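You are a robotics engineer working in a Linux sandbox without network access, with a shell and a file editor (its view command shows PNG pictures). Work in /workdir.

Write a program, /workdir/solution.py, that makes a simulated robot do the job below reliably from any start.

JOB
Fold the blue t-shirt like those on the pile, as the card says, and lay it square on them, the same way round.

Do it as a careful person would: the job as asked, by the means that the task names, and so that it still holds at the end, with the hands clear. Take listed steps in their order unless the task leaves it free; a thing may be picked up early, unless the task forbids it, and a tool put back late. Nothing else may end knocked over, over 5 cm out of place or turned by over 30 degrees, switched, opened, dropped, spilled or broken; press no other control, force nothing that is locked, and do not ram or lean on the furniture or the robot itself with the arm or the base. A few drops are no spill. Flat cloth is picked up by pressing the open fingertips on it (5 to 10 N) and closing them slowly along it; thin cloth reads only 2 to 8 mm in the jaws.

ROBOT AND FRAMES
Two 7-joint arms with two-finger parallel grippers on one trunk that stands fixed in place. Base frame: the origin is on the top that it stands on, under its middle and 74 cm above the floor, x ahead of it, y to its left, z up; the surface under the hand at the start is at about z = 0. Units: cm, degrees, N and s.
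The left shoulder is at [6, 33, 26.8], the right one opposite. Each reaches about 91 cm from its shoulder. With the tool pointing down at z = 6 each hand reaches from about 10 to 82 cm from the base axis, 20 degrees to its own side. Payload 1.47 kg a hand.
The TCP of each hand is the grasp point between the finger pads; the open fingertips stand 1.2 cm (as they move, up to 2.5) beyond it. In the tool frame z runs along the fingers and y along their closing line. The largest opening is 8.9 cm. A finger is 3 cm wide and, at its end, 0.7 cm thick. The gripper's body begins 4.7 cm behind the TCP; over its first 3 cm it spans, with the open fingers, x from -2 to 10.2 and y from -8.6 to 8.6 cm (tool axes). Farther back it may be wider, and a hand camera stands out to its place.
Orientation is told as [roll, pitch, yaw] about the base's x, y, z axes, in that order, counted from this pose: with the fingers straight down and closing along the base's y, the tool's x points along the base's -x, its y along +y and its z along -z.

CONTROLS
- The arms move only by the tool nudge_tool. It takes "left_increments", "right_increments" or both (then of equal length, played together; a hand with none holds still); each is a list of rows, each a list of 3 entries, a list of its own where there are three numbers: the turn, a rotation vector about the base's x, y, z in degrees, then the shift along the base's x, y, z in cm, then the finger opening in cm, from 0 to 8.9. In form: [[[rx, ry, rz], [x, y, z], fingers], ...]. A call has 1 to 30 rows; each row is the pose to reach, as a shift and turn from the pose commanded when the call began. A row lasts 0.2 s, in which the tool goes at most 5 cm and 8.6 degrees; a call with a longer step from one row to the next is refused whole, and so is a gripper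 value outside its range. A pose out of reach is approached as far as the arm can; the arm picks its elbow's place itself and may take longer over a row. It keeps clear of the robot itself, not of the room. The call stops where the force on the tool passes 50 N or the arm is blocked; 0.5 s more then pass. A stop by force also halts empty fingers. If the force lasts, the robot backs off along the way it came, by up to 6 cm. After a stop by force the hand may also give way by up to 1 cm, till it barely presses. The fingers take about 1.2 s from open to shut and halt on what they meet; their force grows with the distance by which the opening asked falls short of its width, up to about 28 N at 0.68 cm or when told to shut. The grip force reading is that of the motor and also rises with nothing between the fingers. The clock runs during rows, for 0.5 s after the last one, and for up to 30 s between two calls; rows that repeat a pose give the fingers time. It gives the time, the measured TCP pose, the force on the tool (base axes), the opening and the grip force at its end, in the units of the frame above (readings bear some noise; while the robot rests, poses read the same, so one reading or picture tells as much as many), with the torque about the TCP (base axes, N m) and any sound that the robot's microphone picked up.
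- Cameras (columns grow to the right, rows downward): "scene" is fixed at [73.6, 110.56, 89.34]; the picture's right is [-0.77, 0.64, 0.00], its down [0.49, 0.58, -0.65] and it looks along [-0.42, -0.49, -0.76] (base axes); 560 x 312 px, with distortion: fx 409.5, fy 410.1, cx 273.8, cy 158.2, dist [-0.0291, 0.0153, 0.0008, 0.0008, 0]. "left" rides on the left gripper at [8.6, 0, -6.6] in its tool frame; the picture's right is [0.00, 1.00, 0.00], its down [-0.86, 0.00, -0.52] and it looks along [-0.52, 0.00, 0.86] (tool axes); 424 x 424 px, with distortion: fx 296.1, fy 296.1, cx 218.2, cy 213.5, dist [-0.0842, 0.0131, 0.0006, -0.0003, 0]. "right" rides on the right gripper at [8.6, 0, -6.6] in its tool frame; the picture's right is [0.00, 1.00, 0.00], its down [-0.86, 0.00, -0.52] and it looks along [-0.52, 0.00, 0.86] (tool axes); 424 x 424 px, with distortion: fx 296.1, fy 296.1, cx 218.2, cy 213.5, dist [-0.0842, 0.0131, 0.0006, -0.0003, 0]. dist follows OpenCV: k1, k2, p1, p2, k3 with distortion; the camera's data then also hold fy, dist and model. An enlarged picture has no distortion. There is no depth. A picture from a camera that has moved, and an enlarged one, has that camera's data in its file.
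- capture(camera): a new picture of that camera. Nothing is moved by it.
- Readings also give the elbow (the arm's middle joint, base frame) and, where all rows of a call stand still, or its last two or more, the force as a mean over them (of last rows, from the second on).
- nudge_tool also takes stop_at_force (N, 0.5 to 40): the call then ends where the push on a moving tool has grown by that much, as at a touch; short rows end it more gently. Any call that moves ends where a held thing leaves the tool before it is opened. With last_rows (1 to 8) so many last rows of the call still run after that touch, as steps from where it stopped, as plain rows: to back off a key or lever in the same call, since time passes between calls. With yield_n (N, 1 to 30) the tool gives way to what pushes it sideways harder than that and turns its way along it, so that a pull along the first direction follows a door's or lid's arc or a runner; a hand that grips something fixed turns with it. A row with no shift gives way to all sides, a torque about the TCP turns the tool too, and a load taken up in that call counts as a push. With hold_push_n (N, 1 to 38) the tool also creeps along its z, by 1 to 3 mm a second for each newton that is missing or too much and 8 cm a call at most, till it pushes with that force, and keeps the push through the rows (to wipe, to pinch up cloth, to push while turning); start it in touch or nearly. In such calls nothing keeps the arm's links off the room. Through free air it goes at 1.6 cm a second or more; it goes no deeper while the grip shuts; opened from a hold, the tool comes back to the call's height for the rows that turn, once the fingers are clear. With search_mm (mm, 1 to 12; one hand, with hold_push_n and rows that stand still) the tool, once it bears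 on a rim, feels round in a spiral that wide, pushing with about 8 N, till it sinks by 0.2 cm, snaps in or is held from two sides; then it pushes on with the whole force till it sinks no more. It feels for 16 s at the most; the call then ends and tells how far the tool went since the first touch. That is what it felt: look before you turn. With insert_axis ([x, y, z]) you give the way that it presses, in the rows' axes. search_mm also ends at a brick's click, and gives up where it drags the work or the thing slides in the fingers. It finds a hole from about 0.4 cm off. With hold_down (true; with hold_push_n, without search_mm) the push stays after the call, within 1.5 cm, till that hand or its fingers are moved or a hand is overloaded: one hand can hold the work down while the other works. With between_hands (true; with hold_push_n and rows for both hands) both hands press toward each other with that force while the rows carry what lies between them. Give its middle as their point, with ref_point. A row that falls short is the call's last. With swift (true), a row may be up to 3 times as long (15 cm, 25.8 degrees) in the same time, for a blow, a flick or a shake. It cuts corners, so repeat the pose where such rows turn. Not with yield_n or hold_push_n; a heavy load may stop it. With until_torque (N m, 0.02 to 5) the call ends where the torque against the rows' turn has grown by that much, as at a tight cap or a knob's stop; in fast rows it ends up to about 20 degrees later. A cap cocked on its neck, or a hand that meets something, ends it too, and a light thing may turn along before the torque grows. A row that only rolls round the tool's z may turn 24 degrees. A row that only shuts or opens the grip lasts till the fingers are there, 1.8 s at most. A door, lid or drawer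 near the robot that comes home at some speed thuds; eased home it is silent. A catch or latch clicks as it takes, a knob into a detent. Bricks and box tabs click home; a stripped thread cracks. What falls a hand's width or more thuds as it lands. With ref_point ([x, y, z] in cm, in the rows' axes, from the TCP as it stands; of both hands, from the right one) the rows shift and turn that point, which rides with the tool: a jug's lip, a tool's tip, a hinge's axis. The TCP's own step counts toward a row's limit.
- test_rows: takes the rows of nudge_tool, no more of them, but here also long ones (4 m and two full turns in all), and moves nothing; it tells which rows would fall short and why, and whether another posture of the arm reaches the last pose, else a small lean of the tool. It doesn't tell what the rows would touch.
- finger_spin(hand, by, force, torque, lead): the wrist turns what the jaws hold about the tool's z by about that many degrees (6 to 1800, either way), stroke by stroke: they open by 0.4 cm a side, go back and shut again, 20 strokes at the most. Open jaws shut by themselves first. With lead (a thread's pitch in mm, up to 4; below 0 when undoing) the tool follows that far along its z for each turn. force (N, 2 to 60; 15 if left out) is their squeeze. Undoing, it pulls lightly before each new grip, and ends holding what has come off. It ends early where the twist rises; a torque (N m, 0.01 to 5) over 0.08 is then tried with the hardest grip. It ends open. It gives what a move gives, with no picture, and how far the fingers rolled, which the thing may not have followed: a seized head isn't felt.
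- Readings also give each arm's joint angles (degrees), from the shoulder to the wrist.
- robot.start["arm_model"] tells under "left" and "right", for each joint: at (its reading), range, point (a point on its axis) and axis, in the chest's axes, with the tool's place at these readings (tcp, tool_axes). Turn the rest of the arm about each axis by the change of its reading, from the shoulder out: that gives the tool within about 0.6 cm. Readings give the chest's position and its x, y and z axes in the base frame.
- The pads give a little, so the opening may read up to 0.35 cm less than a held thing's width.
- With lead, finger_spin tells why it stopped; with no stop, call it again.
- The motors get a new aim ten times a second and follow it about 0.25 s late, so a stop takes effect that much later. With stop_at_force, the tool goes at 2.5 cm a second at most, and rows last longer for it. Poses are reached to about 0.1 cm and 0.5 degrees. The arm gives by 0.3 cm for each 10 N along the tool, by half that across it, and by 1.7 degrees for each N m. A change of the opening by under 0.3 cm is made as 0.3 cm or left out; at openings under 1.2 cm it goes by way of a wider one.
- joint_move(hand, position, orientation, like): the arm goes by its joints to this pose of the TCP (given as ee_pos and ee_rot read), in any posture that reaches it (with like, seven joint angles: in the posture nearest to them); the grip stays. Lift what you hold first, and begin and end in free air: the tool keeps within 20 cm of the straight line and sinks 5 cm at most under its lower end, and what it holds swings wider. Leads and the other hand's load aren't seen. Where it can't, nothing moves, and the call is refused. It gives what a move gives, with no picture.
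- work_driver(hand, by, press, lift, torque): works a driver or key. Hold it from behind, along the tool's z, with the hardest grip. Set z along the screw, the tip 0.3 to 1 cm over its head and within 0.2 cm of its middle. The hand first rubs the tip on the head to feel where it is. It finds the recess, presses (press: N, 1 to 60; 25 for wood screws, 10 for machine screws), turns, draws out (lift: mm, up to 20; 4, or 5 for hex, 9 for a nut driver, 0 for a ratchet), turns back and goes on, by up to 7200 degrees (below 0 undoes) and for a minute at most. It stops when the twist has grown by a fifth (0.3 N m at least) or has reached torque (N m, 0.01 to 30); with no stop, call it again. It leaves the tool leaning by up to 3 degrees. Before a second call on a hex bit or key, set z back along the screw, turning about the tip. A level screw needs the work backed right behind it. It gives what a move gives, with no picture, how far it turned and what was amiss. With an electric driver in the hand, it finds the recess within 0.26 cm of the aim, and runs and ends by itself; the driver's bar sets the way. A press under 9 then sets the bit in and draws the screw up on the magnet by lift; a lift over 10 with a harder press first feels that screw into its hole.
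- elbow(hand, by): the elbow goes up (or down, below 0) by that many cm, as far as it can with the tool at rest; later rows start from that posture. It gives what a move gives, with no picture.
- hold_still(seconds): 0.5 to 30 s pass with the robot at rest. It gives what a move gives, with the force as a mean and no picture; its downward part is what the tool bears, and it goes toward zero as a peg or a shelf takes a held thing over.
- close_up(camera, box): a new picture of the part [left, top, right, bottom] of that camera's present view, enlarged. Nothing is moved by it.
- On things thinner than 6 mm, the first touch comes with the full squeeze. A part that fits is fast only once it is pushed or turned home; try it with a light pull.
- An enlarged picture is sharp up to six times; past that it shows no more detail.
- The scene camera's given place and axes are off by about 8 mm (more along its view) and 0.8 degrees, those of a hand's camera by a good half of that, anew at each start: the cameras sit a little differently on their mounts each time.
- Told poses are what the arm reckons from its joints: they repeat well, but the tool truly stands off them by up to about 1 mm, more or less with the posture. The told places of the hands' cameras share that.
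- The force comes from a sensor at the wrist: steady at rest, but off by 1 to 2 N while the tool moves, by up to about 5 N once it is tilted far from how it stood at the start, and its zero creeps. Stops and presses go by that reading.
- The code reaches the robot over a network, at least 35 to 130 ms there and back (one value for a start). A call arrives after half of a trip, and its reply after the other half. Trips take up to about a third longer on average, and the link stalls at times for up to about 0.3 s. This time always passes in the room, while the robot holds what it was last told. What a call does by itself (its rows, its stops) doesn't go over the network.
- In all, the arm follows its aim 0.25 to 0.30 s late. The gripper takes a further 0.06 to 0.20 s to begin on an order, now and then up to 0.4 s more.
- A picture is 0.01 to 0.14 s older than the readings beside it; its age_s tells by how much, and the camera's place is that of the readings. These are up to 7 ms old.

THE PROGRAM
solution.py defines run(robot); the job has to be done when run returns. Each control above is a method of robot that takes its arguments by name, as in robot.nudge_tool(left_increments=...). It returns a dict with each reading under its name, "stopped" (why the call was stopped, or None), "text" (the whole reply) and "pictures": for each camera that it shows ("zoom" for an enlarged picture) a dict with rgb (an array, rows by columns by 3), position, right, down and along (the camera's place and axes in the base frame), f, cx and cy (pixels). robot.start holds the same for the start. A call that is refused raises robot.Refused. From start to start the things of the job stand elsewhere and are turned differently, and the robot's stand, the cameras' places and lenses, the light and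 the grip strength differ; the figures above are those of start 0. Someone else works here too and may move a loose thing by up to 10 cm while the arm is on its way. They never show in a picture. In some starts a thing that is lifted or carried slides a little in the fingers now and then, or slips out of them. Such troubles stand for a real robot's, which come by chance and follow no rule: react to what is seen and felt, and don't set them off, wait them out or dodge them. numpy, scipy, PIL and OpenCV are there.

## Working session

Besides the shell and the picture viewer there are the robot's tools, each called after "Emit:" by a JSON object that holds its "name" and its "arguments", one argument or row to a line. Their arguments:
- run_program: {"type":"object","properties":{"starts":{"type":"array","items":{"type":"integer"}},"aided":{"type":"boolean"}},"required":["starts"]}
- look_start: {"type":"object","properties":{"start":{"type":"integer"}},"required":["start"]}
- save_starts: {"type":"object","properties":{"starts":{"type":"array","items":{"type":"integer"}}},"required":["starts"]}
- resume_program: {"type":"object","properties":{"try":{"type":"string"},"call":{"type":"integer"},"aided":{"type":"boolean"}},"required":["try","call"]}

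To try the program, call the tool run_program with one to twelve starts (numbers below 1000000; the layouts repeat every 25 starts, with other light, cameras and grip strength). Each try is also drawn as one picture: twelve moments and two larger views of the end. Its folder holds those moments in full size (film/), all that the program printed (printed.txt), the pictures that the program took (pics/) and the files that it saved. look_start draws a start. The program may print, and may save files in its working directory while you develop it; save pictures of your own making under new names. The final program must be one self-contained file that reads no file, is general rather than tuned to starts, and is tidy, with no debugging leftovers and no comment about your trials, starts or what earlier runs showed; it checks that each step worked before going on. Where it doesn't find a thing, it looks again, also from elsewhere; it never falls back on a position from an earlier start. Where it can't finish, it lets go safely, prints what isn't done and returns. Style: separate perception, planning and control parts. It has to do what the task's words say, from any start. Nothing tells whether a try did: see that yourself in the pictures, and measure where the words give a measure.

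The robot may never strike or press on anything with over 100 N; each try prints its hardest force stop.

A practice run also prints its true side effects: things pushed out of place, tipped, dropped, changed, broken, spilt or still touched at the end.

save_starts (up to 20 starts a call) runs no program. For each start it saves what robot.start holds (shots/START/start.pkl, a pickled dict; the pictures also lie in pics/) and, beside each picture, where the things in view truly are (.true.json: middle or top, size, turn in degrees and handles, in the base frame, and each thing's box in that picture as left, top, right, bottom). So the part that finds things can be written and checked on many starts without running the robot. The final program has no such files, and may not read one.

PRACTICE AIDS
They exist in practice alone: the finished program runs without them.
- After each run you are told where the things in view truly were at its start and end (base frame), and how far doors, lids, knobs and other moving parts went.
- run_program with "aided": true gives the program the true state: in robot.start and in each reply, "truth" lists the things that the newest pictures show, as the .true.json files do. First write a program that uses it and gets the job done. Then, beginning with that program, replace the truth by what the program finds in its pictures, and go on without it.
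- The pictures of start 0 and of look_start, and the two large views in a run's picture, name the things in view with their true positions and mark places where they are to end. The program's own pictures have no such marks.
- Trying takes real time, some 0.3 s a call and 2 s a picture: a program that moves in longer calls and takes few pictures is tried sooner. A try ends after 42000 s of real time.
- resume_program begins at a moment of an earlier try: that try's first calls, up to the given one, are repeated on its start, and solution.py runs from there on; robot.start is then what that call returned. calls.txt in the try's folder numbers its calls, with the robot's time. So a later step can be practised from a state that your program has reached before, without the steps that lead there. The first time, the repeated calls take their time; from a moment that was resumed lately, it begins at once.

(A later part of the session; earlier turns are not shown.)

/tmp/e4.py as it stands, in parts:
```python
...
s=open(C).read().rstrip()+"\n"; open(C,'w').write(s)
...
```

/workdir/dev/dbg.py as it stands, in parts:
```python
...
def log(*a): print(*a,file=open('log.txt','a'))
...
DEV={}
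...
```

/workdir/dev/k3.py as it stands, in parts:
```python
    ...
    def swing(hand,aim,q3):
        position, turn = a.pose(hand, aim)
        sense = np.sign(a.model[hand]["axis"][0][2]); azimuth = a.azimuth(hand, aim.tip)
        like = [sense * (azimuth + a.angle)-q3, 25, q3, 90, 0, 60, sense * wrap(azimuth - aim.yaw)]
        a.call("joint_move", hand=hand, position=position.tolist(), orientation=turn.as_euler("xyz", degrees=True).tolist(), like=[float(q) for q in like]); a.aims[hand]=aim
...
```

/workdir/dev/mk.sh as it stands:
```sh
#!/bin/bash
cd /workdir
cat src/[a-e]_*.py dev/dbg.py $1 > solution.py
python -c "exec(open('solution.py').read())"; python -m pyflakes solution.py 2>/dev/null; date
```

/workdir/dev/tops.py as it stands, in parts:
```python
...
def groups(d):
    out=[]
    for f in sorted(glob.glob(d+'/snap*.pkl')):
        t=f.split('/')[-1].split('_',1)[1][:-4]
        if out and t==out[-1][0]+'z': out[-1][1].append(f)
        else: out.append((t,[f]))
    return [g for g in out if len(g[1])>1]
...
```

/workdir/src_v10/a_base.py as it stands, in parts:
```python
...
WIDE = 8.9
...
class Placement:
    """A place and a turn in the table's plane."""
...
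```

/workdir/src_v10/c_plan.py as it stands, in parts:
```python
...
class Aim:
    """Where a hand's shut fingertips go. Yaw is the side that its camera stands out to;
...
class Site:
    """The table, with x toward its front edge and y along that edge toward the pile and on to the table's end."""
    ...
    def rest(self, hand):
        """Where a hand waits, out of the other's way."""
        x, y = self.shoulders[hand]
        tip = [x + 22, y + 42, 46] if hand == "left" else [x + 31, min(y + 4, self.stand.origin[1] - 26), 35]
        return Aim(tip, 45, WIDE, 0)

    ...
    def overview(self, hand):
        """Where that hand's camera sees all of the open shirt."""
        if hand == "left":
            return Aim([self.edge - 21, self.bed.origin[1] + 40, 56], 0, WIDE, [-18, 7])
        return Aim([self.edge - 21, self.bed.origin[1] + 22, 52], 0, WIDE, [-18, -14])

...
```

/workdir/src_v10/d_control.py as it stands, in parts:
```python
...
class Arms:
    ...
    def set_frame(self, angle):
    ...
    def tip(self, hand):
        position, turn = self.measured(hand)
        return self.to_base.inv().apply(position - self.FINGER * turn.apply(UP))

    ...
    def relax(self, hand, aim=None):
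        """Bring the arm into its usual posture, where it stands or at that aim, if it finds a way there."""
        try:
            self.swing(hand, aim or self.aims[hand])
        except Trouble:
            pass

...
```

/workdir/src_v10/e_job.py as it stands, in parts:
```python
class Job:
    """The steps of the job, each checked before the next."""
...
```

```bash
cd /workdir; sed -n '/== LR \[0.8/,$p' runs/038_start23/log.txt | sed -e 's/F\[[^]]*\]//g' | cut -c1-330; for r in 200 211; do echo == $r; awk '/>> fold_across/{f=1} f{print} />> turn_round/{if(f)exit}' runs/036_start$r/log.txt | sed -e 's/F\[[^]]*\]//g' -e 's/stopped in row.*//' | cut -c1-230; done; grep -l "^site 56" runs/03[0-6]*/log.txt
```

```text
== LR [0.8, 0.5]
#33 joint real 1 t=85.2 | l [33.6 50.9 22. ]  o8.88 q[-32, -28, -1, 140, 0, 67, 57] 
#34 nudge real 3 t=90.6 | l [35.6 25.9 56.1]  o8.88 q[0, -31, 3, 89, 7, 102, 7] | r [ 36.7 -46.1  35.1]  o8.83 q[7, -29, -21, 117, -10, 89, -56] 
#35 pic left TRUTH [37.6 17.7  0.3] [42.1 14.7  0.2] [30.5  8.3  0.1] [24.6 25.8  0.1] [34.1 16.8  0.9] C [33.7  1.3] [45.1 13. ] [36.2 30.4] [20.9 19.2] open 0.13 top 11.4 
#36 joint real 1 t=92.8 | l [31.4 -1.6 30. ]  o8.88 q[50, -9, 2, 111, 0, 78, 53] 
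#37 nudge real 1 t=94.4 | l [19.6 -9.3 14. ]  o3.79 q[57, 0, 14, 128, 0, 52, 73] 
#38 joint real 2 t=97.3 | r [47.4 -1.5 30. ]  o8.83 q[33, 8, 4, 90, 0, 81, 37] 
#39 nudge real 2 t=99.5 | l [19.5 -9.4  2.2]  o3.79 q[57, 14, 14, 133, -6, 33, 76] | r [43.4 -9.5  2.2]  o3.79 q[33, 13, -1, 134, 0, 32, 31] 
#40 nudge real 1 t=101.6 | l [19.5 -9.3  0.9]  o3.79 q[58, 15, 13, 134, -7, 30, 77] | r [43.3 -9.4  0.8]  o3.79 q[33, 15, -1, 134, 0, 30, 31] 
#41 nudge real 3 t=106.1 | l [ 20.2 -39.6  17. ]  o3.79 q[82, 31, -2, 98, 51, 8, 34] | r [ 44.6 -39.2  16.9]  o3.79 q[33, -3, -17, 134, -46, 72, 40] 
#42 nudge real 9 t=112.0 | l [19.6 12.6 10. ]  o3.79 q[-102, 46, 150, 170, -21, 52, 70] | r [44.  12.8 10. ]  o3.79 q[50, 35, 3, 83, -7, 67, 55] 
#43 nudge real 12 t=113.2 | l [19.6 12.6 18. ]  o3.79 q[-102, 59, 157, 163, -17, 67, 71] | r [44.  12.8 18.1]  o3.79 q[50, 32, 3, 75, -6, 79, 53] 
#44 nudge real 6 t=117.6 | l [35.6 25.9 56. ]  o8.88 q[-100, 41, 156, 87, -29, 111, 43] | r [ 36.8 -46.   34.9]  o8.88 q[28, -35, -34, 117, -19, 92, -47] 
#45 joint real 3 t=121.7 | l [35.7 25.9 56. ]  o8.88 q[13, -31, -1, 89, 2, 102, 12] 
#46 joint real 2 t=123.8 | r [ 36.7 -46.   35.1]  o8.88 q[5, -28, -19, 117, -9, 89, -57] 
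#47 pic left TRUTH [37.6 17.7  0.3] [42.1 14.7  0.2] [30.5  8.3  0.1] [24.6 25.8  0.1] [34.1 16.8  0.9] C [33.7  1.3] [45.1 13. ] [36.2 30.4] [20.9 19.2] open 0.13 top 11.4 
  = folding_line <[ 33.1 -37.9] 0.0 >
== LR [2.5, -1]
#48 joint real 1 t=126.0 | l [33.6 51.  22. ]  o8.88 q[-31, -28, -1, 141, 0, 67, 57] 
#49 nudge real 3 t=130.6 | l [35.6 25.9 56. ]  o8.88 q[0, -31, 4, 89, 7, 103, 7] | r [ 36.8 -46.1  35. ]  o8.88 q[5, -28, -19, 117, -9, 89, -57] 
#50 pic left TRUTH [37.6 17.7  0.3] [42.1 14.7  0.2] [30.5  8.3  0.1] [24.6 25.8  0.1] [34.1 16.8  0.9] C [33.7  1.3] [45.1 13. ] [36.2 30.4] [20.9 19.2] open 0.13 top 11.4 
#51 joint real 2 t=133.4 | l [33.1 -3.  30.1]  o8.88 q[49, -5, 3, 107, 0, 78, 52] 
#52 nudge real 1 t=135.8 | l [ 21.3 -10.9  13.8]  o3.77 q[56, 3, 14, 124, 0, 52, 71] 
#53 joint real 2 t=138.5 | r [49.1 -3.  30. ]  o8.88 q[31, 9, 3, 89, 0, 81, 35] 
#54 nudge real 2 t=140.8 | l [ 21.2 -10.9   2.2]  o3.77 q[60, 16, 10, 129, -5, 34, 75] | r [ 45.1 -11.    2.2]  o3.84 q[31, 14, -1, 132, 0, 33, 29] 
#55 nudge real 1 t=142.8 | l [ 21.2 -10.9   0.8]  o3.77 q[60, 18, 10, 130, -6, 31, 75] | r [ 45.  -10.8   0.8]  o3.79 q[31, 16, -1, 132, 0, 30, 29] 
#56 nudge real 3 t=147.1 | l [ 20.9 -37.9  17. ]  o3.77 q[76, 28, 4, 102, 50, 6, 32] | r [ 45.4 -37.8  17. ]  o3.84 q[34, -1, -16, 132, -45, 72, 40] 
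#57 nudge real 4 t=152.8 | l [20.8 14.2 10. ]  o3.77 q[-34, 58, 111, 150, 125, -68, -63] | r [45.4 14.1 10. ]  o3.79 q[50, 40, 3, 75, -7, 71, 55] 
#58 nudge real 1 t=153.8 | l [20.9 14.2 18.1]  o3.77 q[-39, 60, 128, 146, 132, -76, -63] | r [45.3 14.  18.1]  o3.84 q[50, 36, 3, 68, -7, 81, 54] 
#59 nudge real 2 t=157.1 | l [32.2 23.1 47.1]  o7.85 q[-126, 15, 156, 83, 173, -94, -150] | r [ 38.5 -33.9  31.6]  o7.85 q[27, -31, -20, 125, -12, 85, -25]  left hand out of reach, approached as far as the arm can: row 12 (row 12: joint 5, 6 at its end (1 is at the shoulder); short by 1.4 cm and 1.0 degrees)
#60 REFUSED joint_move was refused: it found no way there; nothing moved
TROUBLE the left hand has no room to look
END Mon Jan  4 15:46:29 2027
== 200
>> fold_across (<[ 37.3 -11.2] 1.1 >)
#113 pic scene
>> pinch (l:Aim([25.2 -6.9  0. ] y1) r:Aim([50.2 -7.   0. ] y1) l:0.2 r:0.2)
#114 nudge real 12 t=314.9 | l [25.2 -6.8  2.3]  o3.74 q[32, 15, 31, 134, -14, 33, 75] | r [50.1 -7.   2.2]  o3.74 q[19, 23, 11, 118, -7, 38, 34] 
#115 nudge real 26 t=316.7 | l [25.2 -7.   0.5]  o3.74 q[34, 18, 29, 133, -17, 31, 78] 
#116 nudge real 39 t=318.6 | r [50.2 -7.   0.4]  o3.74 q[20, 26, 10, 118, -8, 35, 35] 
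#117 nudge real 41 t=320.4 | l [25.2 -7.   0.5]  o0.29 q[34, 18, 29, 133, -17, 31, 78] | r [50.2 -7.   0.4]  o0.4 q[19, 26, 10, 118, -7, 36, 34] 
  = folding_line <[ 38.2 -33. ] 1.4 >
#118 nudge real 95 t=325.2 | l [ 25.3 -33.   16.8]  o0.29 q[55, 24, 22, 111, 50, 3, 25] | r [ 51.  -32.9  16.7]  o0.36 q[27, 10, -6, 118, -42, 75, 40] 
#119 pic scene
  = sideways_shift -1.1
#120 nudge real 134 t=331.4 | l [23.3 20.5  2. ]  o0.25 q[-110, 24, 133, 169, -19, 42, 47] | r [48.9 22.2  2. ]  o0.32 q[48, 60, 11, 55, -16, 65, 58] 
#121 nudge real 71 t=334.4 | l [22.9 25.5 13.9]  o2.45 q[-131, 67, 148, 169, -22, 77, 43] | r [48.6 27.3 13.9]  o2.52 q[50, 51, 11, 55, -16, 63, 61] 
>> finish_parcel ()
#122 nudge real 3 t=339.4 | l [41.1 27.1 56. ]  o8.89 q[-116, 30, 151, 83, -19, 103, 27] | r [ 36.9 -45.9  35.1]  o8.89 q[10, -29, -23, 117, -11, 90, -55] 
#123 joint real 3 t=343.1 | l [41.1 27.  55.9]  o8.89 q[8, -22, -1, 83, 4, 100, 8] 
#124 pic left
  parcel <[35.1 11.4] -88.6 [36.9 29.4]> mark <[0.8 0.1] -1.0 > collar True
  = bulge 0.5
  = finish_parcel <[35.1 11.4] -88.6 [36.9 29.4]>
>> turn_round (<[35.1 11.4] -88.6 [36.9 29.4]>)
== 211
>> fold_across (<[ 29.7 -11.6] 1.5 >)
#111 pic scene
>> pinch (l:Aim([17.8 -7.9  0. ] y1) r:Aim([41.5 -7.4  0. ] y1) l:0.2 r:0.2)
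#112 nudge real 18 t=314.1 | l [17.9 -8.   2.2]  o3.8 q[31, 14, 41, 137, -17, 32, 88] | r [41.5 -7.4  2.2]  o3.8 q[15, 13, 19, 135, -8, 32, 40] 
#113 nudge real 24 t=315.9 | l [17.8 -7.9  0.4]  o3.8 q[34, 17, 38, 137, -21, 30, 91] 
#114 nudge real 35 t=317.8 | r [41.5 -7.3  0.5]  o3.8 q[16, 16, 18, 134, -10, 29, 41] 
#115 nudge real 45 t=319.6 | l [17.8 -8.   0.5]  o0.23 q[33, 17, 38, 137, -21, 30, 91] | r [41.6 -7.4  0.4]  o0.33 q[16, 16, 18, 134, -10, 30, 41] 
#116 nudge real 58 t=321.8 | l [17.7 -7.9  0.5]  o3.76 q[34, 17, 38, 137, -21, 30, 91] 
#117 nudge real 28 t=322.8 | l [18.6 -7.3  2.2]  o3.76 q[30, 13, 41, 138, -16, 32, 86] 
#118 nudge real 54 t=324.6 | l [18.6 -7.3  0.4]  o3.76 q[32, 16, 38, 138, -20, 29, 89] 
#119 nudge real 144 t=330.5 | l [18.6 -7.4  0.4]  o0.29 q[32, 16, 37, 138, -20, 29, 89] 
  = folding_line <[ 32.9 -39.3] 3.1 >
#120 nudge real 110 t=335.9 | l [ 21.1 -39.5  16.8]  o0.29 q[79, 31, 0, 100, 42, 5, 43] | r [ 44.8 -38.9  16.9]  o0.33 q[16, -4, 1, 136, -47, 69, 39] 
#121 pic scene
  = sideways_shift 0.3
#122 nudge real 122 t=342.4 | l [17.5 13.6  2.1]  o0.29 q[-87, 24, 137, 169, -21, 39, 75] | r [41.1 16.2  2. ]  o0.33 q[42, 46, 19, 82, -21, 62, 63] 
#123 nudge real 45 t=344.7 | l [17.1 18.7 13.9]  o2.48 q[-103, 65, 152, 169, -20, 77, 74] | r [40.7 21.1 14. ]  o2.52 q[48, 48, 20, 58, -18, 83, 62] 
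>> finish_parcel ()
#124 nudge real 8 t=348.8 | l [31.2 26.9 56.1]  o8.88 q[-96, 41, 157, 83, -27, 122, 48] | r [ 36.7 -46.   35. ]  o8.88 q[9, -29, -22, 118, -11, 89, -55] 
#125 joint real 3 t=352.8 | l [31. 27. 56.]  o8.88 q[11, -32, -1, 86, 2, 113, 12] 
#126 pic left
  parcel <[29.6  3.9] -85.2 [35.8 27.5]> mark <[ 1.1 -0.1] 1.0 > collar True
  = bulge 0.4
  = finish_parcel <[29.6  3.9] -85.2 [35.8 27.5]>
>> turn_round (<[29.6  3.9] -85.2 [35.8 27.5]>)
runs/033_start23/log.txt
runs/034_start73/log.txt
runs/035_start98/log.txt
```

```bash
cd /workdir; tail -5 runs/038_start23/calls.txt | cut -c1-200; ls runs/038_start23/*.pkl; cat > dev/k4.py <<'EOF'
def run(robot):
    j=Job(robot); a=j.arms; DEV['arms']=a
    a.set_frame(0.0); j.site=s=Site(56.6,90,Placement([35,47.9],4.2),a.shoulders)
    a.aims={'left':Aim(a.tip('left'),0,WIDE,[-14,7]),'right':Aim(a.tip('right'),40,WIDE,0)}
    log([ (k,robot.start['arm_model']['left'][k]) for k in ('range',)])
    for name,aim in (('overview',s.overview('left')),('rest',s.rest('left')),('low',Aim([40,30,20],0,WIDE,0)),('far',Aim([70,33,30],0,WIDE,[-45,0])),('far2',Aim([80,33,40],0,WIDE,[-75,0]))):
        try: a.swing('left',aim); log('OK',name); break
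        except Trouble as e: log('no',name)
    a.relax('left',s.overview('left'))
EOF
dev/mk.sh dev/k4.py
```

```text
55 142.8 s nudge_tool
56 147.1 s nudge_tool
57 152.8 s nudge_tool
58 153.8 s nudge_tool
59 157.1 s nudge_tool
runs/038_start23/ck_000_survey.pkl
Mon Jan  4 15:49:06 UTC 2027
```

Emit:
{"name": "resume_program", "arguments": {
  "try": "038_start23",
  "call": 59,
  "aided": true
}}

```text
start 23: the program ran to its end; ended at 166 s after 2 calls; force stops 0; side effects: none; picture: runs/039_start23/film.png
truly, at the start (base frame, cm): blue t-shirt middle [34.0, 16.5, 4.3], its own corners (two of the hem, then the upper outer ends) [[37.5, 17.9, 0.3], [42.0, 15.0, 0.2], [30.4, 8.5, 0.1], [24.4, 26.0, 0.1]], the middle of its top edge [34.0, 17.0, 0.9], 13% lying open; folded blue t-shirt middle [34.7, 48.0, 2.9], turned 94.0 degrees; folded blue t-shirt middle [33.0, 48.3, 0.9], turned 92.0 degrees
truly, at the end (base frame, cm): blue t-shirt middle [34.0, 16.5, 4.3], its own corners (two of the hem, then the upper outer ends) [[37.5, 17.9, 0.3], [42.0, 15.0, 0.2], [30.4, 8.5, 0.1], [24.4, 26.0, 0.1]], the middle of its top edge [34.0, 17.0, 0.9], 13% lying open
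```

```bash
cd /workdir; cat runs/039_start23/log.txt | cut -c1-300; cat runs/039_start23/printed.txt | tail
```

```text
[('range', [[-175.0, 175.0], [-116.0, 118.0], [-175.0, 175.0], [-3.0, 181.0], [-175.0, 175.0], [-95.0, 178.0], [-175.0, 175.0]])]
#1 joint real 4 t=164.8 | l [35.6 25.5 56. ] F[-0.2 -0.5  0. ] o7.85 q[13, -31, -1, 89, 2, 102, 13] 
OK overview
#2 joint real 0 t=165.6 | l [35.6 25.5 56. ] F[-0.2 -0.5  0. ] o7.85 q[13, -31, -1, 89, 2, 102, 13] 
```

```bash
cd /workdir; cat > /tmp/sf.py <<'EOF'
import re,glob,sys
for d in [x for g in sys.argv[1:] for x in sorted(glob.glob('runs/'+g))]:
    step=''
    for l in open(d+'/log.txt'):
        if l.startswith('>>') and not l.startswith('>> pinch'): step=l.split()[1]
        if 'short by' in l or 'REFUSED' in l or ('stopped' in l and 'as much as was asked' not in l):
            print(d[5:],step,re.sub(r' (F|q)\[[^]]*\]','',l.strip()).replace('hand out of reach, approached as far as the arm can:','')[:230])
EOF
python /tmp/sf.py '034*' '035*' '036*'
```

```text
034_start51 slide #126 nudge real 21 t=356.9 | r [26.   5.9  8.3] o8.88 stopped in row 3 (right hand): the held thing left the tool; the commanded pose is now the measured one
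034_start53 slide #136 nudge real 23 t=378.0 | r [26.7  6.2  8.5] o8.88 stopped in row 3 (right hand): the held thing left the tool; the commanded pose is now the measured one
034_start60 put_down #32 nudge real 93 t=70.6 | r [19.7 12.3 72.6] o0.23  right  row 23 (row 23: the arm is stretched; short by 0.8 cm and 3.0 degrees)
034_start60 take_tail #49 nudge real 49 t=113.7 | l [ 2.9 69.5 46. ] o8.84 | r [22.2 38.8 74.9] o0.0 stopped in row 14 (right hand): the held thing left the tool; the commanded pose is now the measured one
034_start60 take_tail !! take_tail Trouble('stopped in row 14 (right hand): the held thing left the tool; the commanded pose is now the measured one')
034_start60 take_tail !! take_by_side Trouble('stopped in row 14 (right hand): the held thing left the tool; the commanded pose is now the measured one')
034_start60 take_tail !! open_out Trouble('stopped in row 14 (right hand): the held thing left the tool; the commanded pose is now the measured one')
034_start60 take_tail !! attempt Trouble('stopped in row 14 (right hand): the held thing left the tool; the commanded pose is now the measured one')
034_start60 slide #174 nudge real 17 t=484.1 | r [25.4  6.9  8.2] o8.88 stopped in row 3 (right hand): the held thing left the tool; the commanded pose is now the measured one
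034_start72 slide #315 nudge real 13 t=884.1 | r [25.9  6.1  8.3] o8.87 stopped in row 3 (right hand): the held thing left the tool; the commanded pose is now the measured one
035_start57 slide #200 nudge real 17 t=582.3 | r [26.   6.2  8.4] o8.84 stopped in row 3 (right hand): the held thing left the tool; the commanded pose is now the measured one
035_start64 slide #206 nudge real 15 t=583.5 | r [22.  14.2  9.3] o8.88 stopped in row 3 (right hand): the held thing left the tool; the commanded pose is now the measured one
035_start67 slide #168 nudge real 19 t=502.9 | r [21.5 14.4  8.2] o8.89 stopped in row 3 (right hand): the held thing left the tool; the commanded pose is now the measured one
035_start90 slide #115 nudge real 23 t=328.3 | r [ 36.3 -21.9   9.2] o8.83 stopped in row 3 (right hand): the held thing left the tool; the commanded pose is now the measured one
036_start203 slide #330 nudge real 10 t=959.4 | r [26.5  6.2  8.4] o8.88 stopped in row 3 (right hand): the held thing left the tool; the commanded pose is now the measured one
036_start205 slide #123 nudge real 22 t=343.0 | r [26.4  5.4  8.4] o8.89 stopped in row 3 (right hand): the held thing left the tool; the commanded pose is now the measured one
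036_start206 take_tail #260 nudge real 22 t=718.9 | l [23.7 29.2 20. ] o4.45  left  row 10 (row 10: the arm would meet the other arm; short by 2.5 cm and 1.0 degrees)
036_start206 take_tail #271 nudge real 22 t=752.6 | l [23.2 29.  19.9] o4.45  left  row 10 (row 10: the arm would meet the other arm; short by 2.3 cm and 1.0 degrees)
036_start206 take_tail #282 nudge real 29 t=786.7 | l [17.8 25.3 22.8] o4.81 stopped in row 11 (right hand): the arm was blocked (hand on the other arm); the commanded pose is now the mea left  row 10 (row 10: the arm would meet the other arm; short by 
036_start206 take_tail !! pinch Trouble('stopped in row 11 (right hand): the arm was blocked (hand on the other arm); the commanded pose is now the measured one')
036_start206 take_tail !! take_tail Trouble('stopped in row 11 (right hand): the arm was blocked (hand on the other arm); the commanded pose is now the measured one')
036_start206 take_tail !! pick_up Trouble('stopped in row 11 (right hand): the arm was blocked (hand on the other arm); the commanded pose is now the measured one')
036_start206 take_tail !! attempt Trouble('stopped in row 11 (right hand): the arm was blocked (hand on the other arm); the commanded pose is now the measured one')
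036_start206 take_tail #293 nudge real 28 t=819.7 | l [18.5 26.5 22.9] o4.81 stopped in row 11 (right hand): the arm was blocked (hand on the other arm); the commanded pose is now the mea left  row 10 (row 10: the arm would meet the other arm; short by 
036_start206 take_tail !! pinch Trouble('stopped in row 11 (right hand): the arm was blocked (hand on the other arm); the commanded pose is now the measured one')
036_start206 take_tail !! take_tail Trouble('stopped in row 11 (right hand): the arm was blocked (hand on the other arm); the commanded pose is now the measured one')
036_start206 take_tail !! pick_up Trouble('stopped in row 11 (right hand): the arm was blocked (hand on the other arm); the commanded pose is now the measured one')
036_start206 take_tail !! attempt Trouble('stopped in row 11 (right hand): the arm was blocked (hand on the other arm); the commanded pose is now the measured one')
036_start206 take_tail #304 nudge real 22 t=854.3 | l [18.3 26.2 21.7] o4.84  left  row 10 (row 10: the arm would meet the other arm; short by 0.4 cm and 0.0 degrees)
036_start206 pick_up #305 nudge real 7 t=855.1 | l [18.4 26.2 21.7] o3.92  left  row 1 (row 1: the arm would meet the other arm; short by 0.1 cm and 4.0 degrees)
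036_start206 take_tail #306 nudge real 7 t=856.0 | r [20.9 14.6 28.4] o0.65  right  row 1 (row 1: the arm would meet the other arm; short by 4.2 cm and 2.0 degrees)
036_start206 take_tail #316 nudge real 25 t=886.5 | l [18.2 26.3 21.3] o4.81  left  row 10 (row 10: the arm would meet the other arm; short by 0.4 cm and 0.0 degrees)
036_start206 pick_up #317 nudge real 14 t=887.9 | l [18.2 26.2 21.2] o4.0  left  row 1 (row 1: the arm would meet the other arm; short by 0.3 cm and 8.0 degrees)
036_start206 take_tail #318 nudge real 9 t=888.8 | r [20.7 15.2 28.9] o0.65  right  row 1 (row 1: the arm would meet the other arm; short by 3.6 cm and 2.0 degrees)
036_start206 take_tail #327 nudge real 29 t=919.3 | l [17.8 25.8 21.2] o4.39  left  row 11 (row 11: the arm would meet the other arm; short by 4.4 cm and 3.0 degrees)
036_start206 pick_up #328 nudge real 15 t=920.7 | l [17.8 25.8 21.2] o4.0  left  row 1 (row 1: the arm would meet the other arm; short by 0.3 cm and 7.0 degrees)
036_start206 take_tail #329 nudge real 8 t=921.6 | r [20.8 15.  28.8] o0.65  right  row 1 (row 1: the arm would meet the other arm; short by 3.8 cm and 2.0 degrees)
036_start206 take_tail #338 nudge real 23 t=951.6 | l [17.8 26.2 21.3] o4.81  left  row 10 (row 10: the arm would meet the other arm; short by 0.4 cm and 0.0 degrees)
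036_start206 pick_up #339 nudge real 14 t=953.0 | l [17.8 26.2 21.3] o4.0  left  row 1 (row 1: the arm would meet the other arm; short by 0.3 cm and 8.0 degrees)
036_start206 take_tail #340 nudge real 7 t=953.9 | r [20.6 14.8 28.9] o0.65  right  row 1 (row 1: the arm would meet the other arm; short by 4.0 cm and 2.0 degrees)
036_start206 take_tail #349 nudge real 24 t=983.7 | l [17.6 26.4 21.3] o4.84  left  row 10 (row 10: the arm would meet the other arm; short by 0.4 cm and 0.0 degrees)
036_start206 pick_up #350 nudge real 12 t=985.1 | l [17.6 26.4 21.3] o3.96  left  row 1 (row 1: the arm would meet the other arm; short by 0.2 cm and 7.0 degrees)
036_start206 take_tail #351 nudge real 7 t=985.9 | r [20.7 15.3 29. ] o0.65  right  row 1 (row 1: the arm would meet the other arm; short by 3.3 cm and 1.0 degrees)
036_start206 take_tail #361 nudge real 26 t=1016.7 | l [18.3 26.4 21.4] o4.81  left  row 10 (row 10: the arm would meet the other arm; short by 0.5 cm and 0.0 degrees)
036_start206 put_down #362 nudge real 8 t=1017.5 | l [18.3 26.4 21.4] o4.0  left  row 1 (row 1: the arm would meet the other arm; short by 0.2 cm and 7.0 degrees)
036_start206 put_down #363 nudge real 9 t=1018.4 | r [20.7 14.7 28.9] o0.65  right  row 1 (row 1: the arm would meet the other arm; short by 4.3 cm and 2.0 degrees)
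036_start206 put_down #364 nudge real 7 t=1019.3 | r [20.7 14.7 28.9] o0.65  right  row 1 (row 1: the arm would meet the other arm; short by 4.4 cm and 1.0 degrees)
036_start208 slide #130 nudge real 24 t=388.4 | r [25.7  5.3  8.3] o8.88 stopped in row 3 (right hand): the held thing left the tool; the commanded pose is now the measured one
036_start210 regrip #96 nudge real 13 t=274.2 | l [31.8 61.2  2.2] o4.0 | r [6.1 3.1 4.7] o3.96  right  row 25 (row 25: the arm would meet the robot's body; short by 2.5 cm and 0.0 degrees)
036_start210 regrip #98 nudge real 11 t=276.9 | r [6.1 3.1 4.7] o3.96  right  row 1 (row 1: the arm would meet the robot's body; short by 0.5 cm and 0.0 degrees)
036_start210 regrip #101 nudge real 14 t=280.5 | r [6.2 3.3 4.7] o4.0  right  row 1 (row 1: the arm would meet the robot's body; short by 1.0 cm and 1.0 degrees)
036_start210 regrip #102 nudge real 13 t=281.3 | r [6.2 3.3 4.8] o4.0  right  row 1 (row 1: the arm would meet the robot's body; short by 0.5 cm and 0.0 degrees)
036_start210 regrip #105 nudge real 13 t=284.9 | r [6.4 3.8 4.7] o4.0  right  row 1 (row 1: the arm would meet the robot's body; short by 1.4 cm and 2.0 degrees)
036_start210 regrip #106 nudge real 14 t=285.7 | r [6.4 3.8 4.7] o4.0  right  row 1 (row 1: the arm would meet the robot's body; short by 0.5 cm and 0.0 degrees)
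036_start216 fold_across #110 nudge real 28 t=305.0 | l [ 4.7 11.7  0.6] o0.26 | r [27.4 11.7  2.5] o0.36  left  row 1 (row 1: the arm would meet the robot's body; short by 2.0 cm and 5.0 degrees)
036_start216 fold_across #112 nudge real 23 t=306.0 | l [ 4.7 11.8  0.6] o0.26 | r [27.3 11.9  2.9] o0.36  left  row 1 (row 1: the arm would meet the robot's body; short by 0.7 cm and 8.0 degrees)
036_start216 fold_across #113 nudge real 33 t=307.5 | l [ 4.7 11.7  0.5] o2.48 | r [27.3 12.   2.9] o2.48  left  row 1 (row 1: the arm would meet the robot's body; short by 0.3 cm and 8.0 degrees)
036_start216 finish_parcel #114 nudge real 27 t=308.9 | l [ 4.7 11.7  0.6] o2.87 | r [28.  11.3  3.6] o2.87  left  row 1 (row 1: the arm would meet the robot's body; short by 1.5 cm and 7.0 degrees)
036_start216 finish_parcel #115 REFUSED joint_move was refused: it found no way there; nothing moved
036_start216 put_down #117 nudge real 27 t=312.6 | l [ 4.7 11.7  0.6] o3.96  left  row 1 (row 1: the arm would meet the robot's body; short by 0.5 cm and 6.0 degrees)
036_start216 slide_pile #119 nudge real 34 t=319.5 | l [ 4.7 11.7  0.6] o8.88 | r [ 58.6 -17.   35. ] o8.88  left  row 1 (row 1: the arm would meet the robot's body; short by 0.7 cm and 7.0 degrees)
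036_start216 slide_pile #120 nudge real 11 t=320.4 | l [ 4.7 11.7  0.6] o8.88 | r [ 58.6 -17.   35. ] o8.88  left  row 1 (row 1: the arm would meet the robot's body; short by 4.7 cm and 3.0 degrees)
036_start216 slide #288 nudge real 16 t=844.0 | r [25.4  7.   8.4] o8.88 stopped in row 3 (right hand): the held thing left the tool; the commanded pose is now the measured one
036_start216 take_end #350 nudge real 1 t=997.5 | l [23.6 -0.2 27.2] o5.68  left  row 6 (row 6: the arm would meet the other arm; short by 3.0 cm and 2.0 degrees)
036_start216 take_end #364 nudge real 1 t=1023.5 | l [23.6 -0.2 27.2] o5.64  left  row 6 (row 6: the arm would meet the other arm; short by 3.0 cm and 2.0 degrees)
036_start218 slide #118 nudge real 21 t=330.5 | r [26.   6.   9.3] o8.89 stopped in row 3 (right hand): the held thing left the tool; the commanded pose is now the measured one
036_start219 slide #118 nudge real 23 t=339.9 | r [21.1 15.3  8.4] o8.9 stopped in row 3 (right hand): the held thing left the tool; the commanded pose is now the measured one
```

```bash
cd /workdir; ls runs/036_start206/*.npz runs/036_start216/*.npz runs/036_start203/*.npz | sed 's/.*start//' | tr '\n' ' '; cat dev/tv.py; python dev/tv.py 6 1 'take_off|pick_up|check_stack' '036_start206' '036_start216' '036_start203' '036_start210'
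```

```text
203/top_032_pick_up.npz 203/top_034_pick_up.npz 203/top_043_take_tail.npz 203/top_053_drape.npz 203/top_064_drape.npz 203/top_076_drape.npz 203/top_087_lay_out.npz 203/top_100_lay_out.npz 203/top_113_lay_out.npz 203/top_126_lay_out.npz 203/top_135_fold_outer_side.npz 203/top_144_fold_outer_side.npz 203/top_156_finish_parcel.npz 203/top_165_pick_up.npz 203/top_167_pick_up.npz 203/top_176_take_tail.npz 203/top_187_drape.npz 203/top_196_drape.npz 203/top_207_drape.npz 203/top_217_take_tail.npz 203/top_227_drape.npz 203/top_237_take_tail.npz 203/top_247_drape.npz 203/top_257_drape.npz 203/top_269_drape.npz 203/top_280_lay_out.npz 203/top_293_lay_out.npz 203/top_302_fold_outer_side.npz 203/top_311_fold_outer_side.npz 203/top_323_finish_parcel.npz 203/top_335_turn_round.npz 203/top_354_attempt.npz 203/top_362_check_stack.npz 206/top_024_pick_up.npz 206/top_027_pick_up.npz 206/top_046_take_tail.npz 206/top_056_drape.npz 206/top_066_take_tail.npz 206/top_076_drape.npz 206/top_088_drape.npz 206/top_100_drape.npz 206/top_111_lay_out.npz 206/top_124_lay_out.npz 206/top_137_lay_out.npz 206/top_150_lay_out.npz 206/top_159_fold_outer_side.npz 206/top_168_fold_outer_side.npz 206/top_180_finish_parcel.npz 206/top_189_turn_round.npz 206/top_202_attempt.npz 206/top_219_check_stack.npz 206/top_223_take_off_pile.npz 206/top_244_pick_up.npz 206/top_246_pick_up.npz 206/top_255_take_tail.npz 206/top_259_take_tail.npz 206/top_266_take_tail.npz 206/top_270_take_tail.npz 206/top_277_take_tail.npz 206/top_281_take_tail.npz 206/top_288_take_tail.npz 206/top_292_take_tail.npz 206/top_299_take_tail.npz 206/top_303_take_tail.npz 206/top_311_take_tail.npz 206/top_315_take_tail.npz 206/top_322_take_tail.npz 206/top_326_take_tail.npz 206/top_333_take_tail.npz 206/top_337_take_tail.npz 206/top_344_take_tail.npz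 206/top_348_take_tail.npz 206/top_356_take_tail.npz 206/top_360_take_tail.npz 216/top_024_pick_up.npz 216/top_026_pick_up.npz 216/top_035_take_tail.npz 216/top_045_drape.npz 216/top_056_drape.npz 216/top_068_lay_out.npz 216/top_081_lay_out.npz 216/top_090_fold_outer_side.npz 216/top_100_fold_outer_side.npz 216/top_130_pick_up.npz 216/top_132_pick_up.npz 216/top_140_take_end.npz 216/top_149_take_tail.npz 216/top_153_take_tail.npz 216/top_163_drape.npz 216/top_173_drape.npz 216/top_183_take_tail.npz 216/top_193_drape.npz 216/top_203_drape.npz 216/top_214_drape.npz 216/top_225_lay_out.npz 216/top_238_lay_out.npz 216/top_251_lay_out.npz 216/top_260_fold_outer_side.npz 216/top_269_fold_outer_side.npz 216/top_281_finish_parcel.npz 216/top_293_turn_round.npz 216/top_312_attempt.npz 216/top_320_check_stack.npz 216/top_324_take_off_pile.npz 216/top_345_pick_up.npz 216/top_348_pick_up.npz 216/top_359_pick_up.npz 216/top_362_pick_up.npz # tv.py COLS SCALE PATTERN RUNS : top views with outlines and true corners
from lib import *
import types
cols,k,pat=int(sys.argv[1]),float(sys.argv[2]),sys.argv[3]; ims=[];names=[]
for d in [x for g in sys.argv[4:] for x in sorted(glob.glob('/workdir/runs/'+g))]:
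    m=re.search(r'site .*> <\[ *(\S+) +(\S+?) *\]',open(d+'/log.txt').read()); y0=float(m.group(2)) if m else 6
    for f in sorted(glob.glob(d+'/top_*.npz')):
        if not re.search(pat,os.path.basename(f)): continue
        z=np.load(f); v=types.SimpleNamespace(rgb=z['rgb'].astype(float),STEP=0.25); h,w=v.rgb.shape[:2]
        v.xy=lattice((0,h*.25),(0,w*.25),.25)+z['o']; yr=(y0-10,y0+80)
        if w<290: yr=(v.xy[0,0,1],v.xy[0,-1,1])
        D=Draw(v,yr,k); D.outline(types.SimpleNamespace(mask=z['mask']))
        for p,t in zip(z['P'],['hA','hB','tB','tA','n']): D.dot(p,(255,255,255),t,2)
        ims.append(D.im); names.append(d.split('start')[-1]+' '+os.path.basename(f)[4:-4])
mont(ims,cols,'/workdir/v/a.png',names)
```

View /workdir/v/a.png

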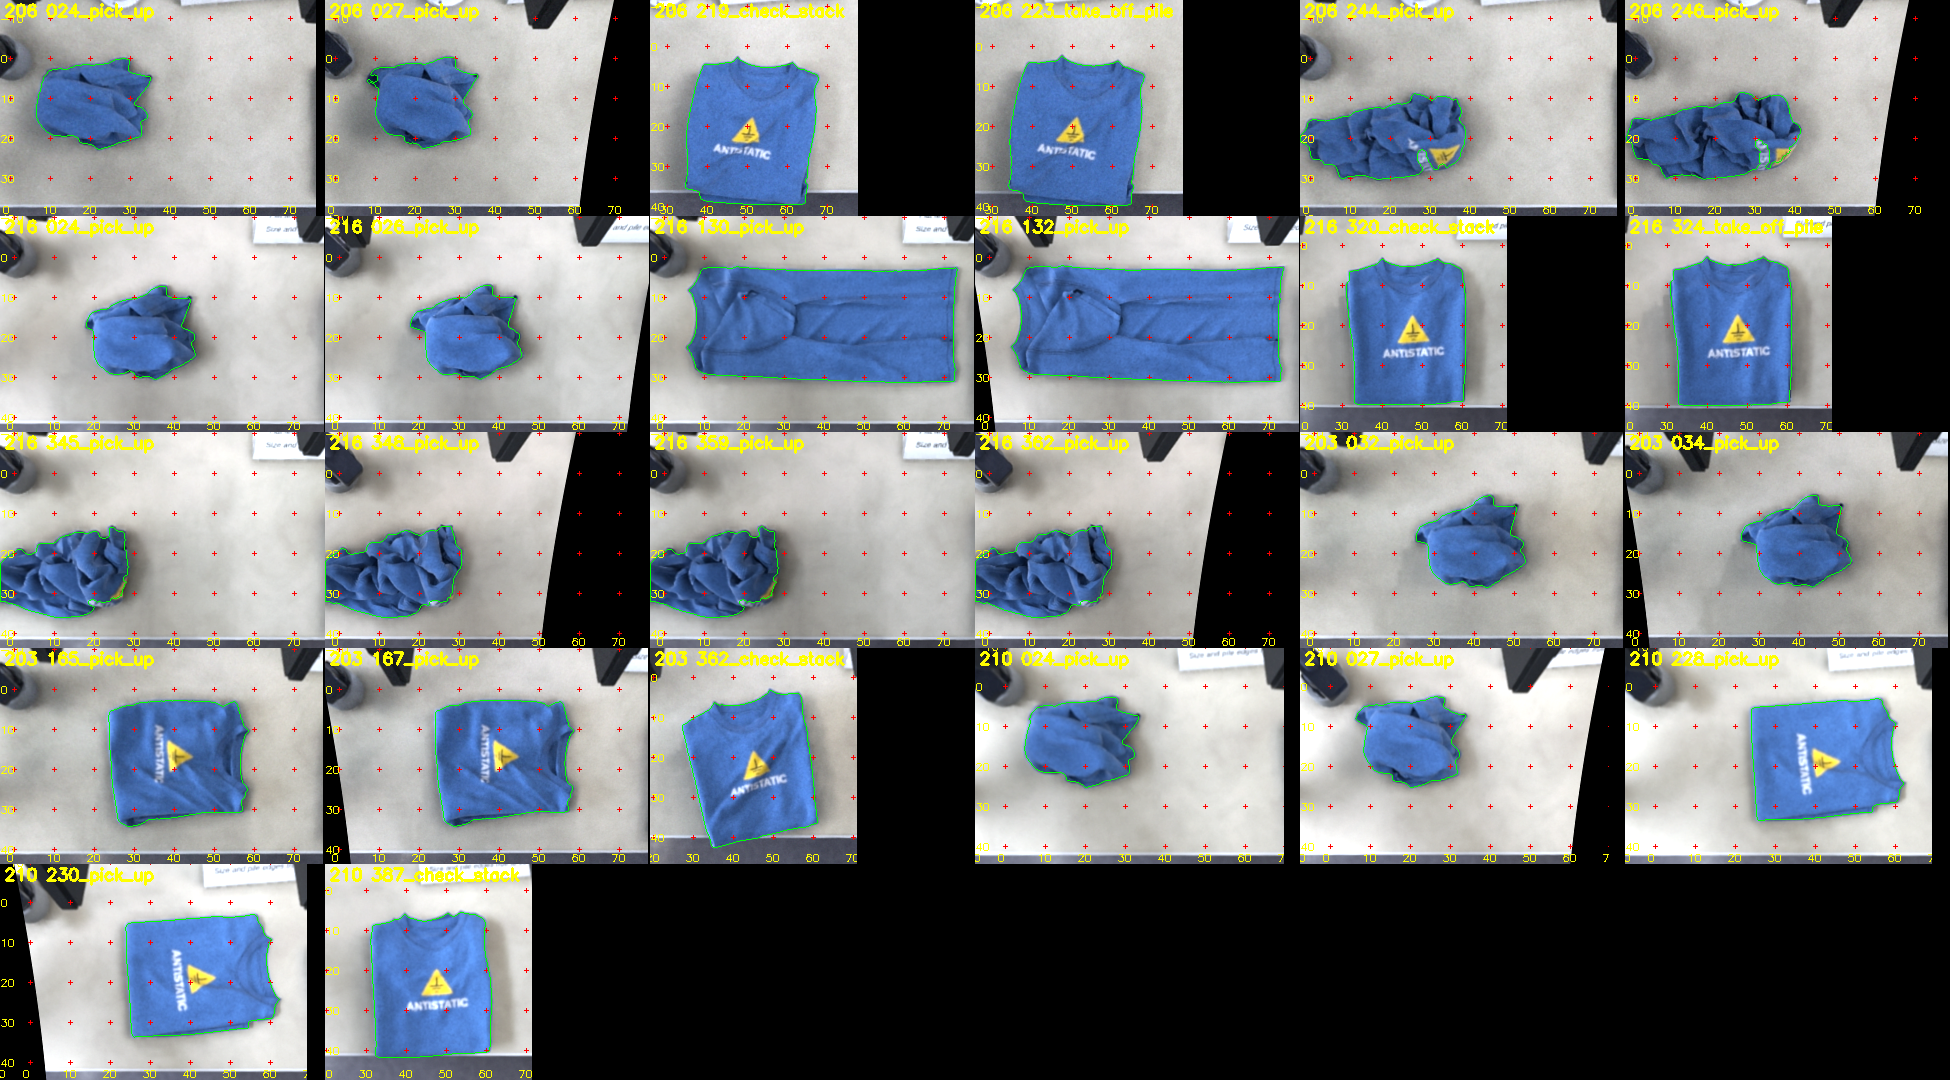

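```bash
cd /workdir; cat > /tmp/md.py <<'EOF'
import re,glob,sys,numpy as np
out=[]
for d in [x for g in ('03[2-6]*',) for x in sorted(glob.glob('runs/'+g))]:
    try: T=open(d+'/log.txt').read()
    except: continue
    m=re.search(r'site (\S+)',T)
    if not m or float(m.group(1))>50: continue
    step=''
    for l in T.split('\n'):
        if l.startswith('>>') and not l.startswith('>> pinch'): step=l.split()[1]
        m2=re.search(r'\| r \[ *(\S+) +(\S+) +(\S+?) *\]',l)
        if m2 and ('as much as' in l or 'short' in l):
            p=np.array([float(x) for x in m2.groups()])
            if p[2]<6: out.append((round(np.linalg.norm(p[:2]+2.15),1),d[5:],m.group(1)[:4],step,p.tolist(),'short' in l))
for o in sorted(out)[:32]: print(o)
EOF
python /tmp/md.py
```

```text
(np.float64(9.8), '036_start210', '42.3', 'regrip', [6.1, 3.1, 4.7], True)
(np.float64(9.8), '036_start210', '42.3', 'regrip', [6.1, 3.1, 4.7], True)
(np.float64(10.0), '036_start210', '42.3', 'regrip', [6.2, 3.3, 4.7], True)
(np.float64(10.0), '036_start210', '42.3', 'regrip', [6.2, 3.3, 4.8], True)
(np.float64(10.4), '036_start210', '42.3', 'regrip', [6.4, 3.8, 4.7], True)
(np.float64(10.4), '036_start210', '42.3', 'regrip', [6.4, 3.8, 4.7], True)
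(np.float64(12.6), '036_start219', '36.3', 'regrip', [2.5, 9.6, 0.9], False)
(np.float64(12.9), '032_start27', '42.0', 'take_end', [10.7, -0.7, 0.8], False)
(np.float64(13.2), '035_start52', '41.0', 'regrip', [6.2, 8.1, 0.6], False)
(np.float64(13.3), '036_start205', '41.5', 'regrip', [8.0, 6.5, 0.4], False)
(np.float64(13.6), '034_start71', '36.2', 'drape', [2.1, 10.8, 0.9], False)
(np.float64(13.8), '034_start81', '36.4', 'drape', [1.9, 11.0, 0.8], False)
(np.float64(14.1), '032_start30', '41.8', 'drape', [8.1, 7.5, 0.2], False)
(np.float64(14.1), '034_start81', '36.4', 'drape', [1.9, 11.4, 1.0], False)
(np.float64(14.2), '036_start206', '37.4', 'take_end', [5.2, 10.0, 1.0], False)
(np.float64(14.3), '036_start216', '41.7', 'regrip', [4.7, 10.4, 0.6], False)
(np.float64(14.4), '034_start72', '41.2', 'drape', [7.5, 8.5, 0.4], False)
(np.float64(14.4), '036_start213', '37.6', 'regrip', [5.0, 10.4, 1.0], False)
(np.float64(14.6), '034_start71', '36.2', 'drape', [4.8, 10.7, 1.1], False)
(np.float64(14.7), '034_start71', '36.2', 'drape', [2.0, 11.9, 0.8], False)
(np.float64(14.7), '034_start71', '36.2', 'drape', [3.6, 11.4, 0.8], False)
(np.float64(14.8), '034_start81', '36.4', 'drape', [6.5, 9.9, 0.7], False)
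(np.float64(14.9), '032_start29', '36.6', 'drape', [5.3, 10.7, 0.6], False)
(np.float64(15.1), '034_start71', '36.2', 'drape', [2.8, 12.1, 0.6], False)
(np.float64(15.1), '036_start206', '37.4', 'take_end', [5.6, 10.8, 0.9], False)
(np.float64(15.1), '036_start210', '42.3', 'regrip', [9.0, 8.1, 0.5], False)
(np.float64(15.2), '035_start59', '37.1', 'regrip', [3.5, 12.0, 0.7], False)
(np.float64(15.3), '035_start54', '37.5', 'regrip', [2.9, 12.3, 0.5], False)
(np.float64(15.3), '035_start54', '37.5', 'regrip', [4.6, 11.6, 0.8], False)
(np.float64(15.3), '035_start64', '37.2', 'regrip', [2.9, 12.3, 0.6], False)
(np.float64(15.5), '036_start213', '37.6', 'take_end', [3.4, 12.3, 1.0], False)
(np.float64(15.6), '034_start71', '36.2', 'drape', [2.0, 12.9, 0.5], False)
```

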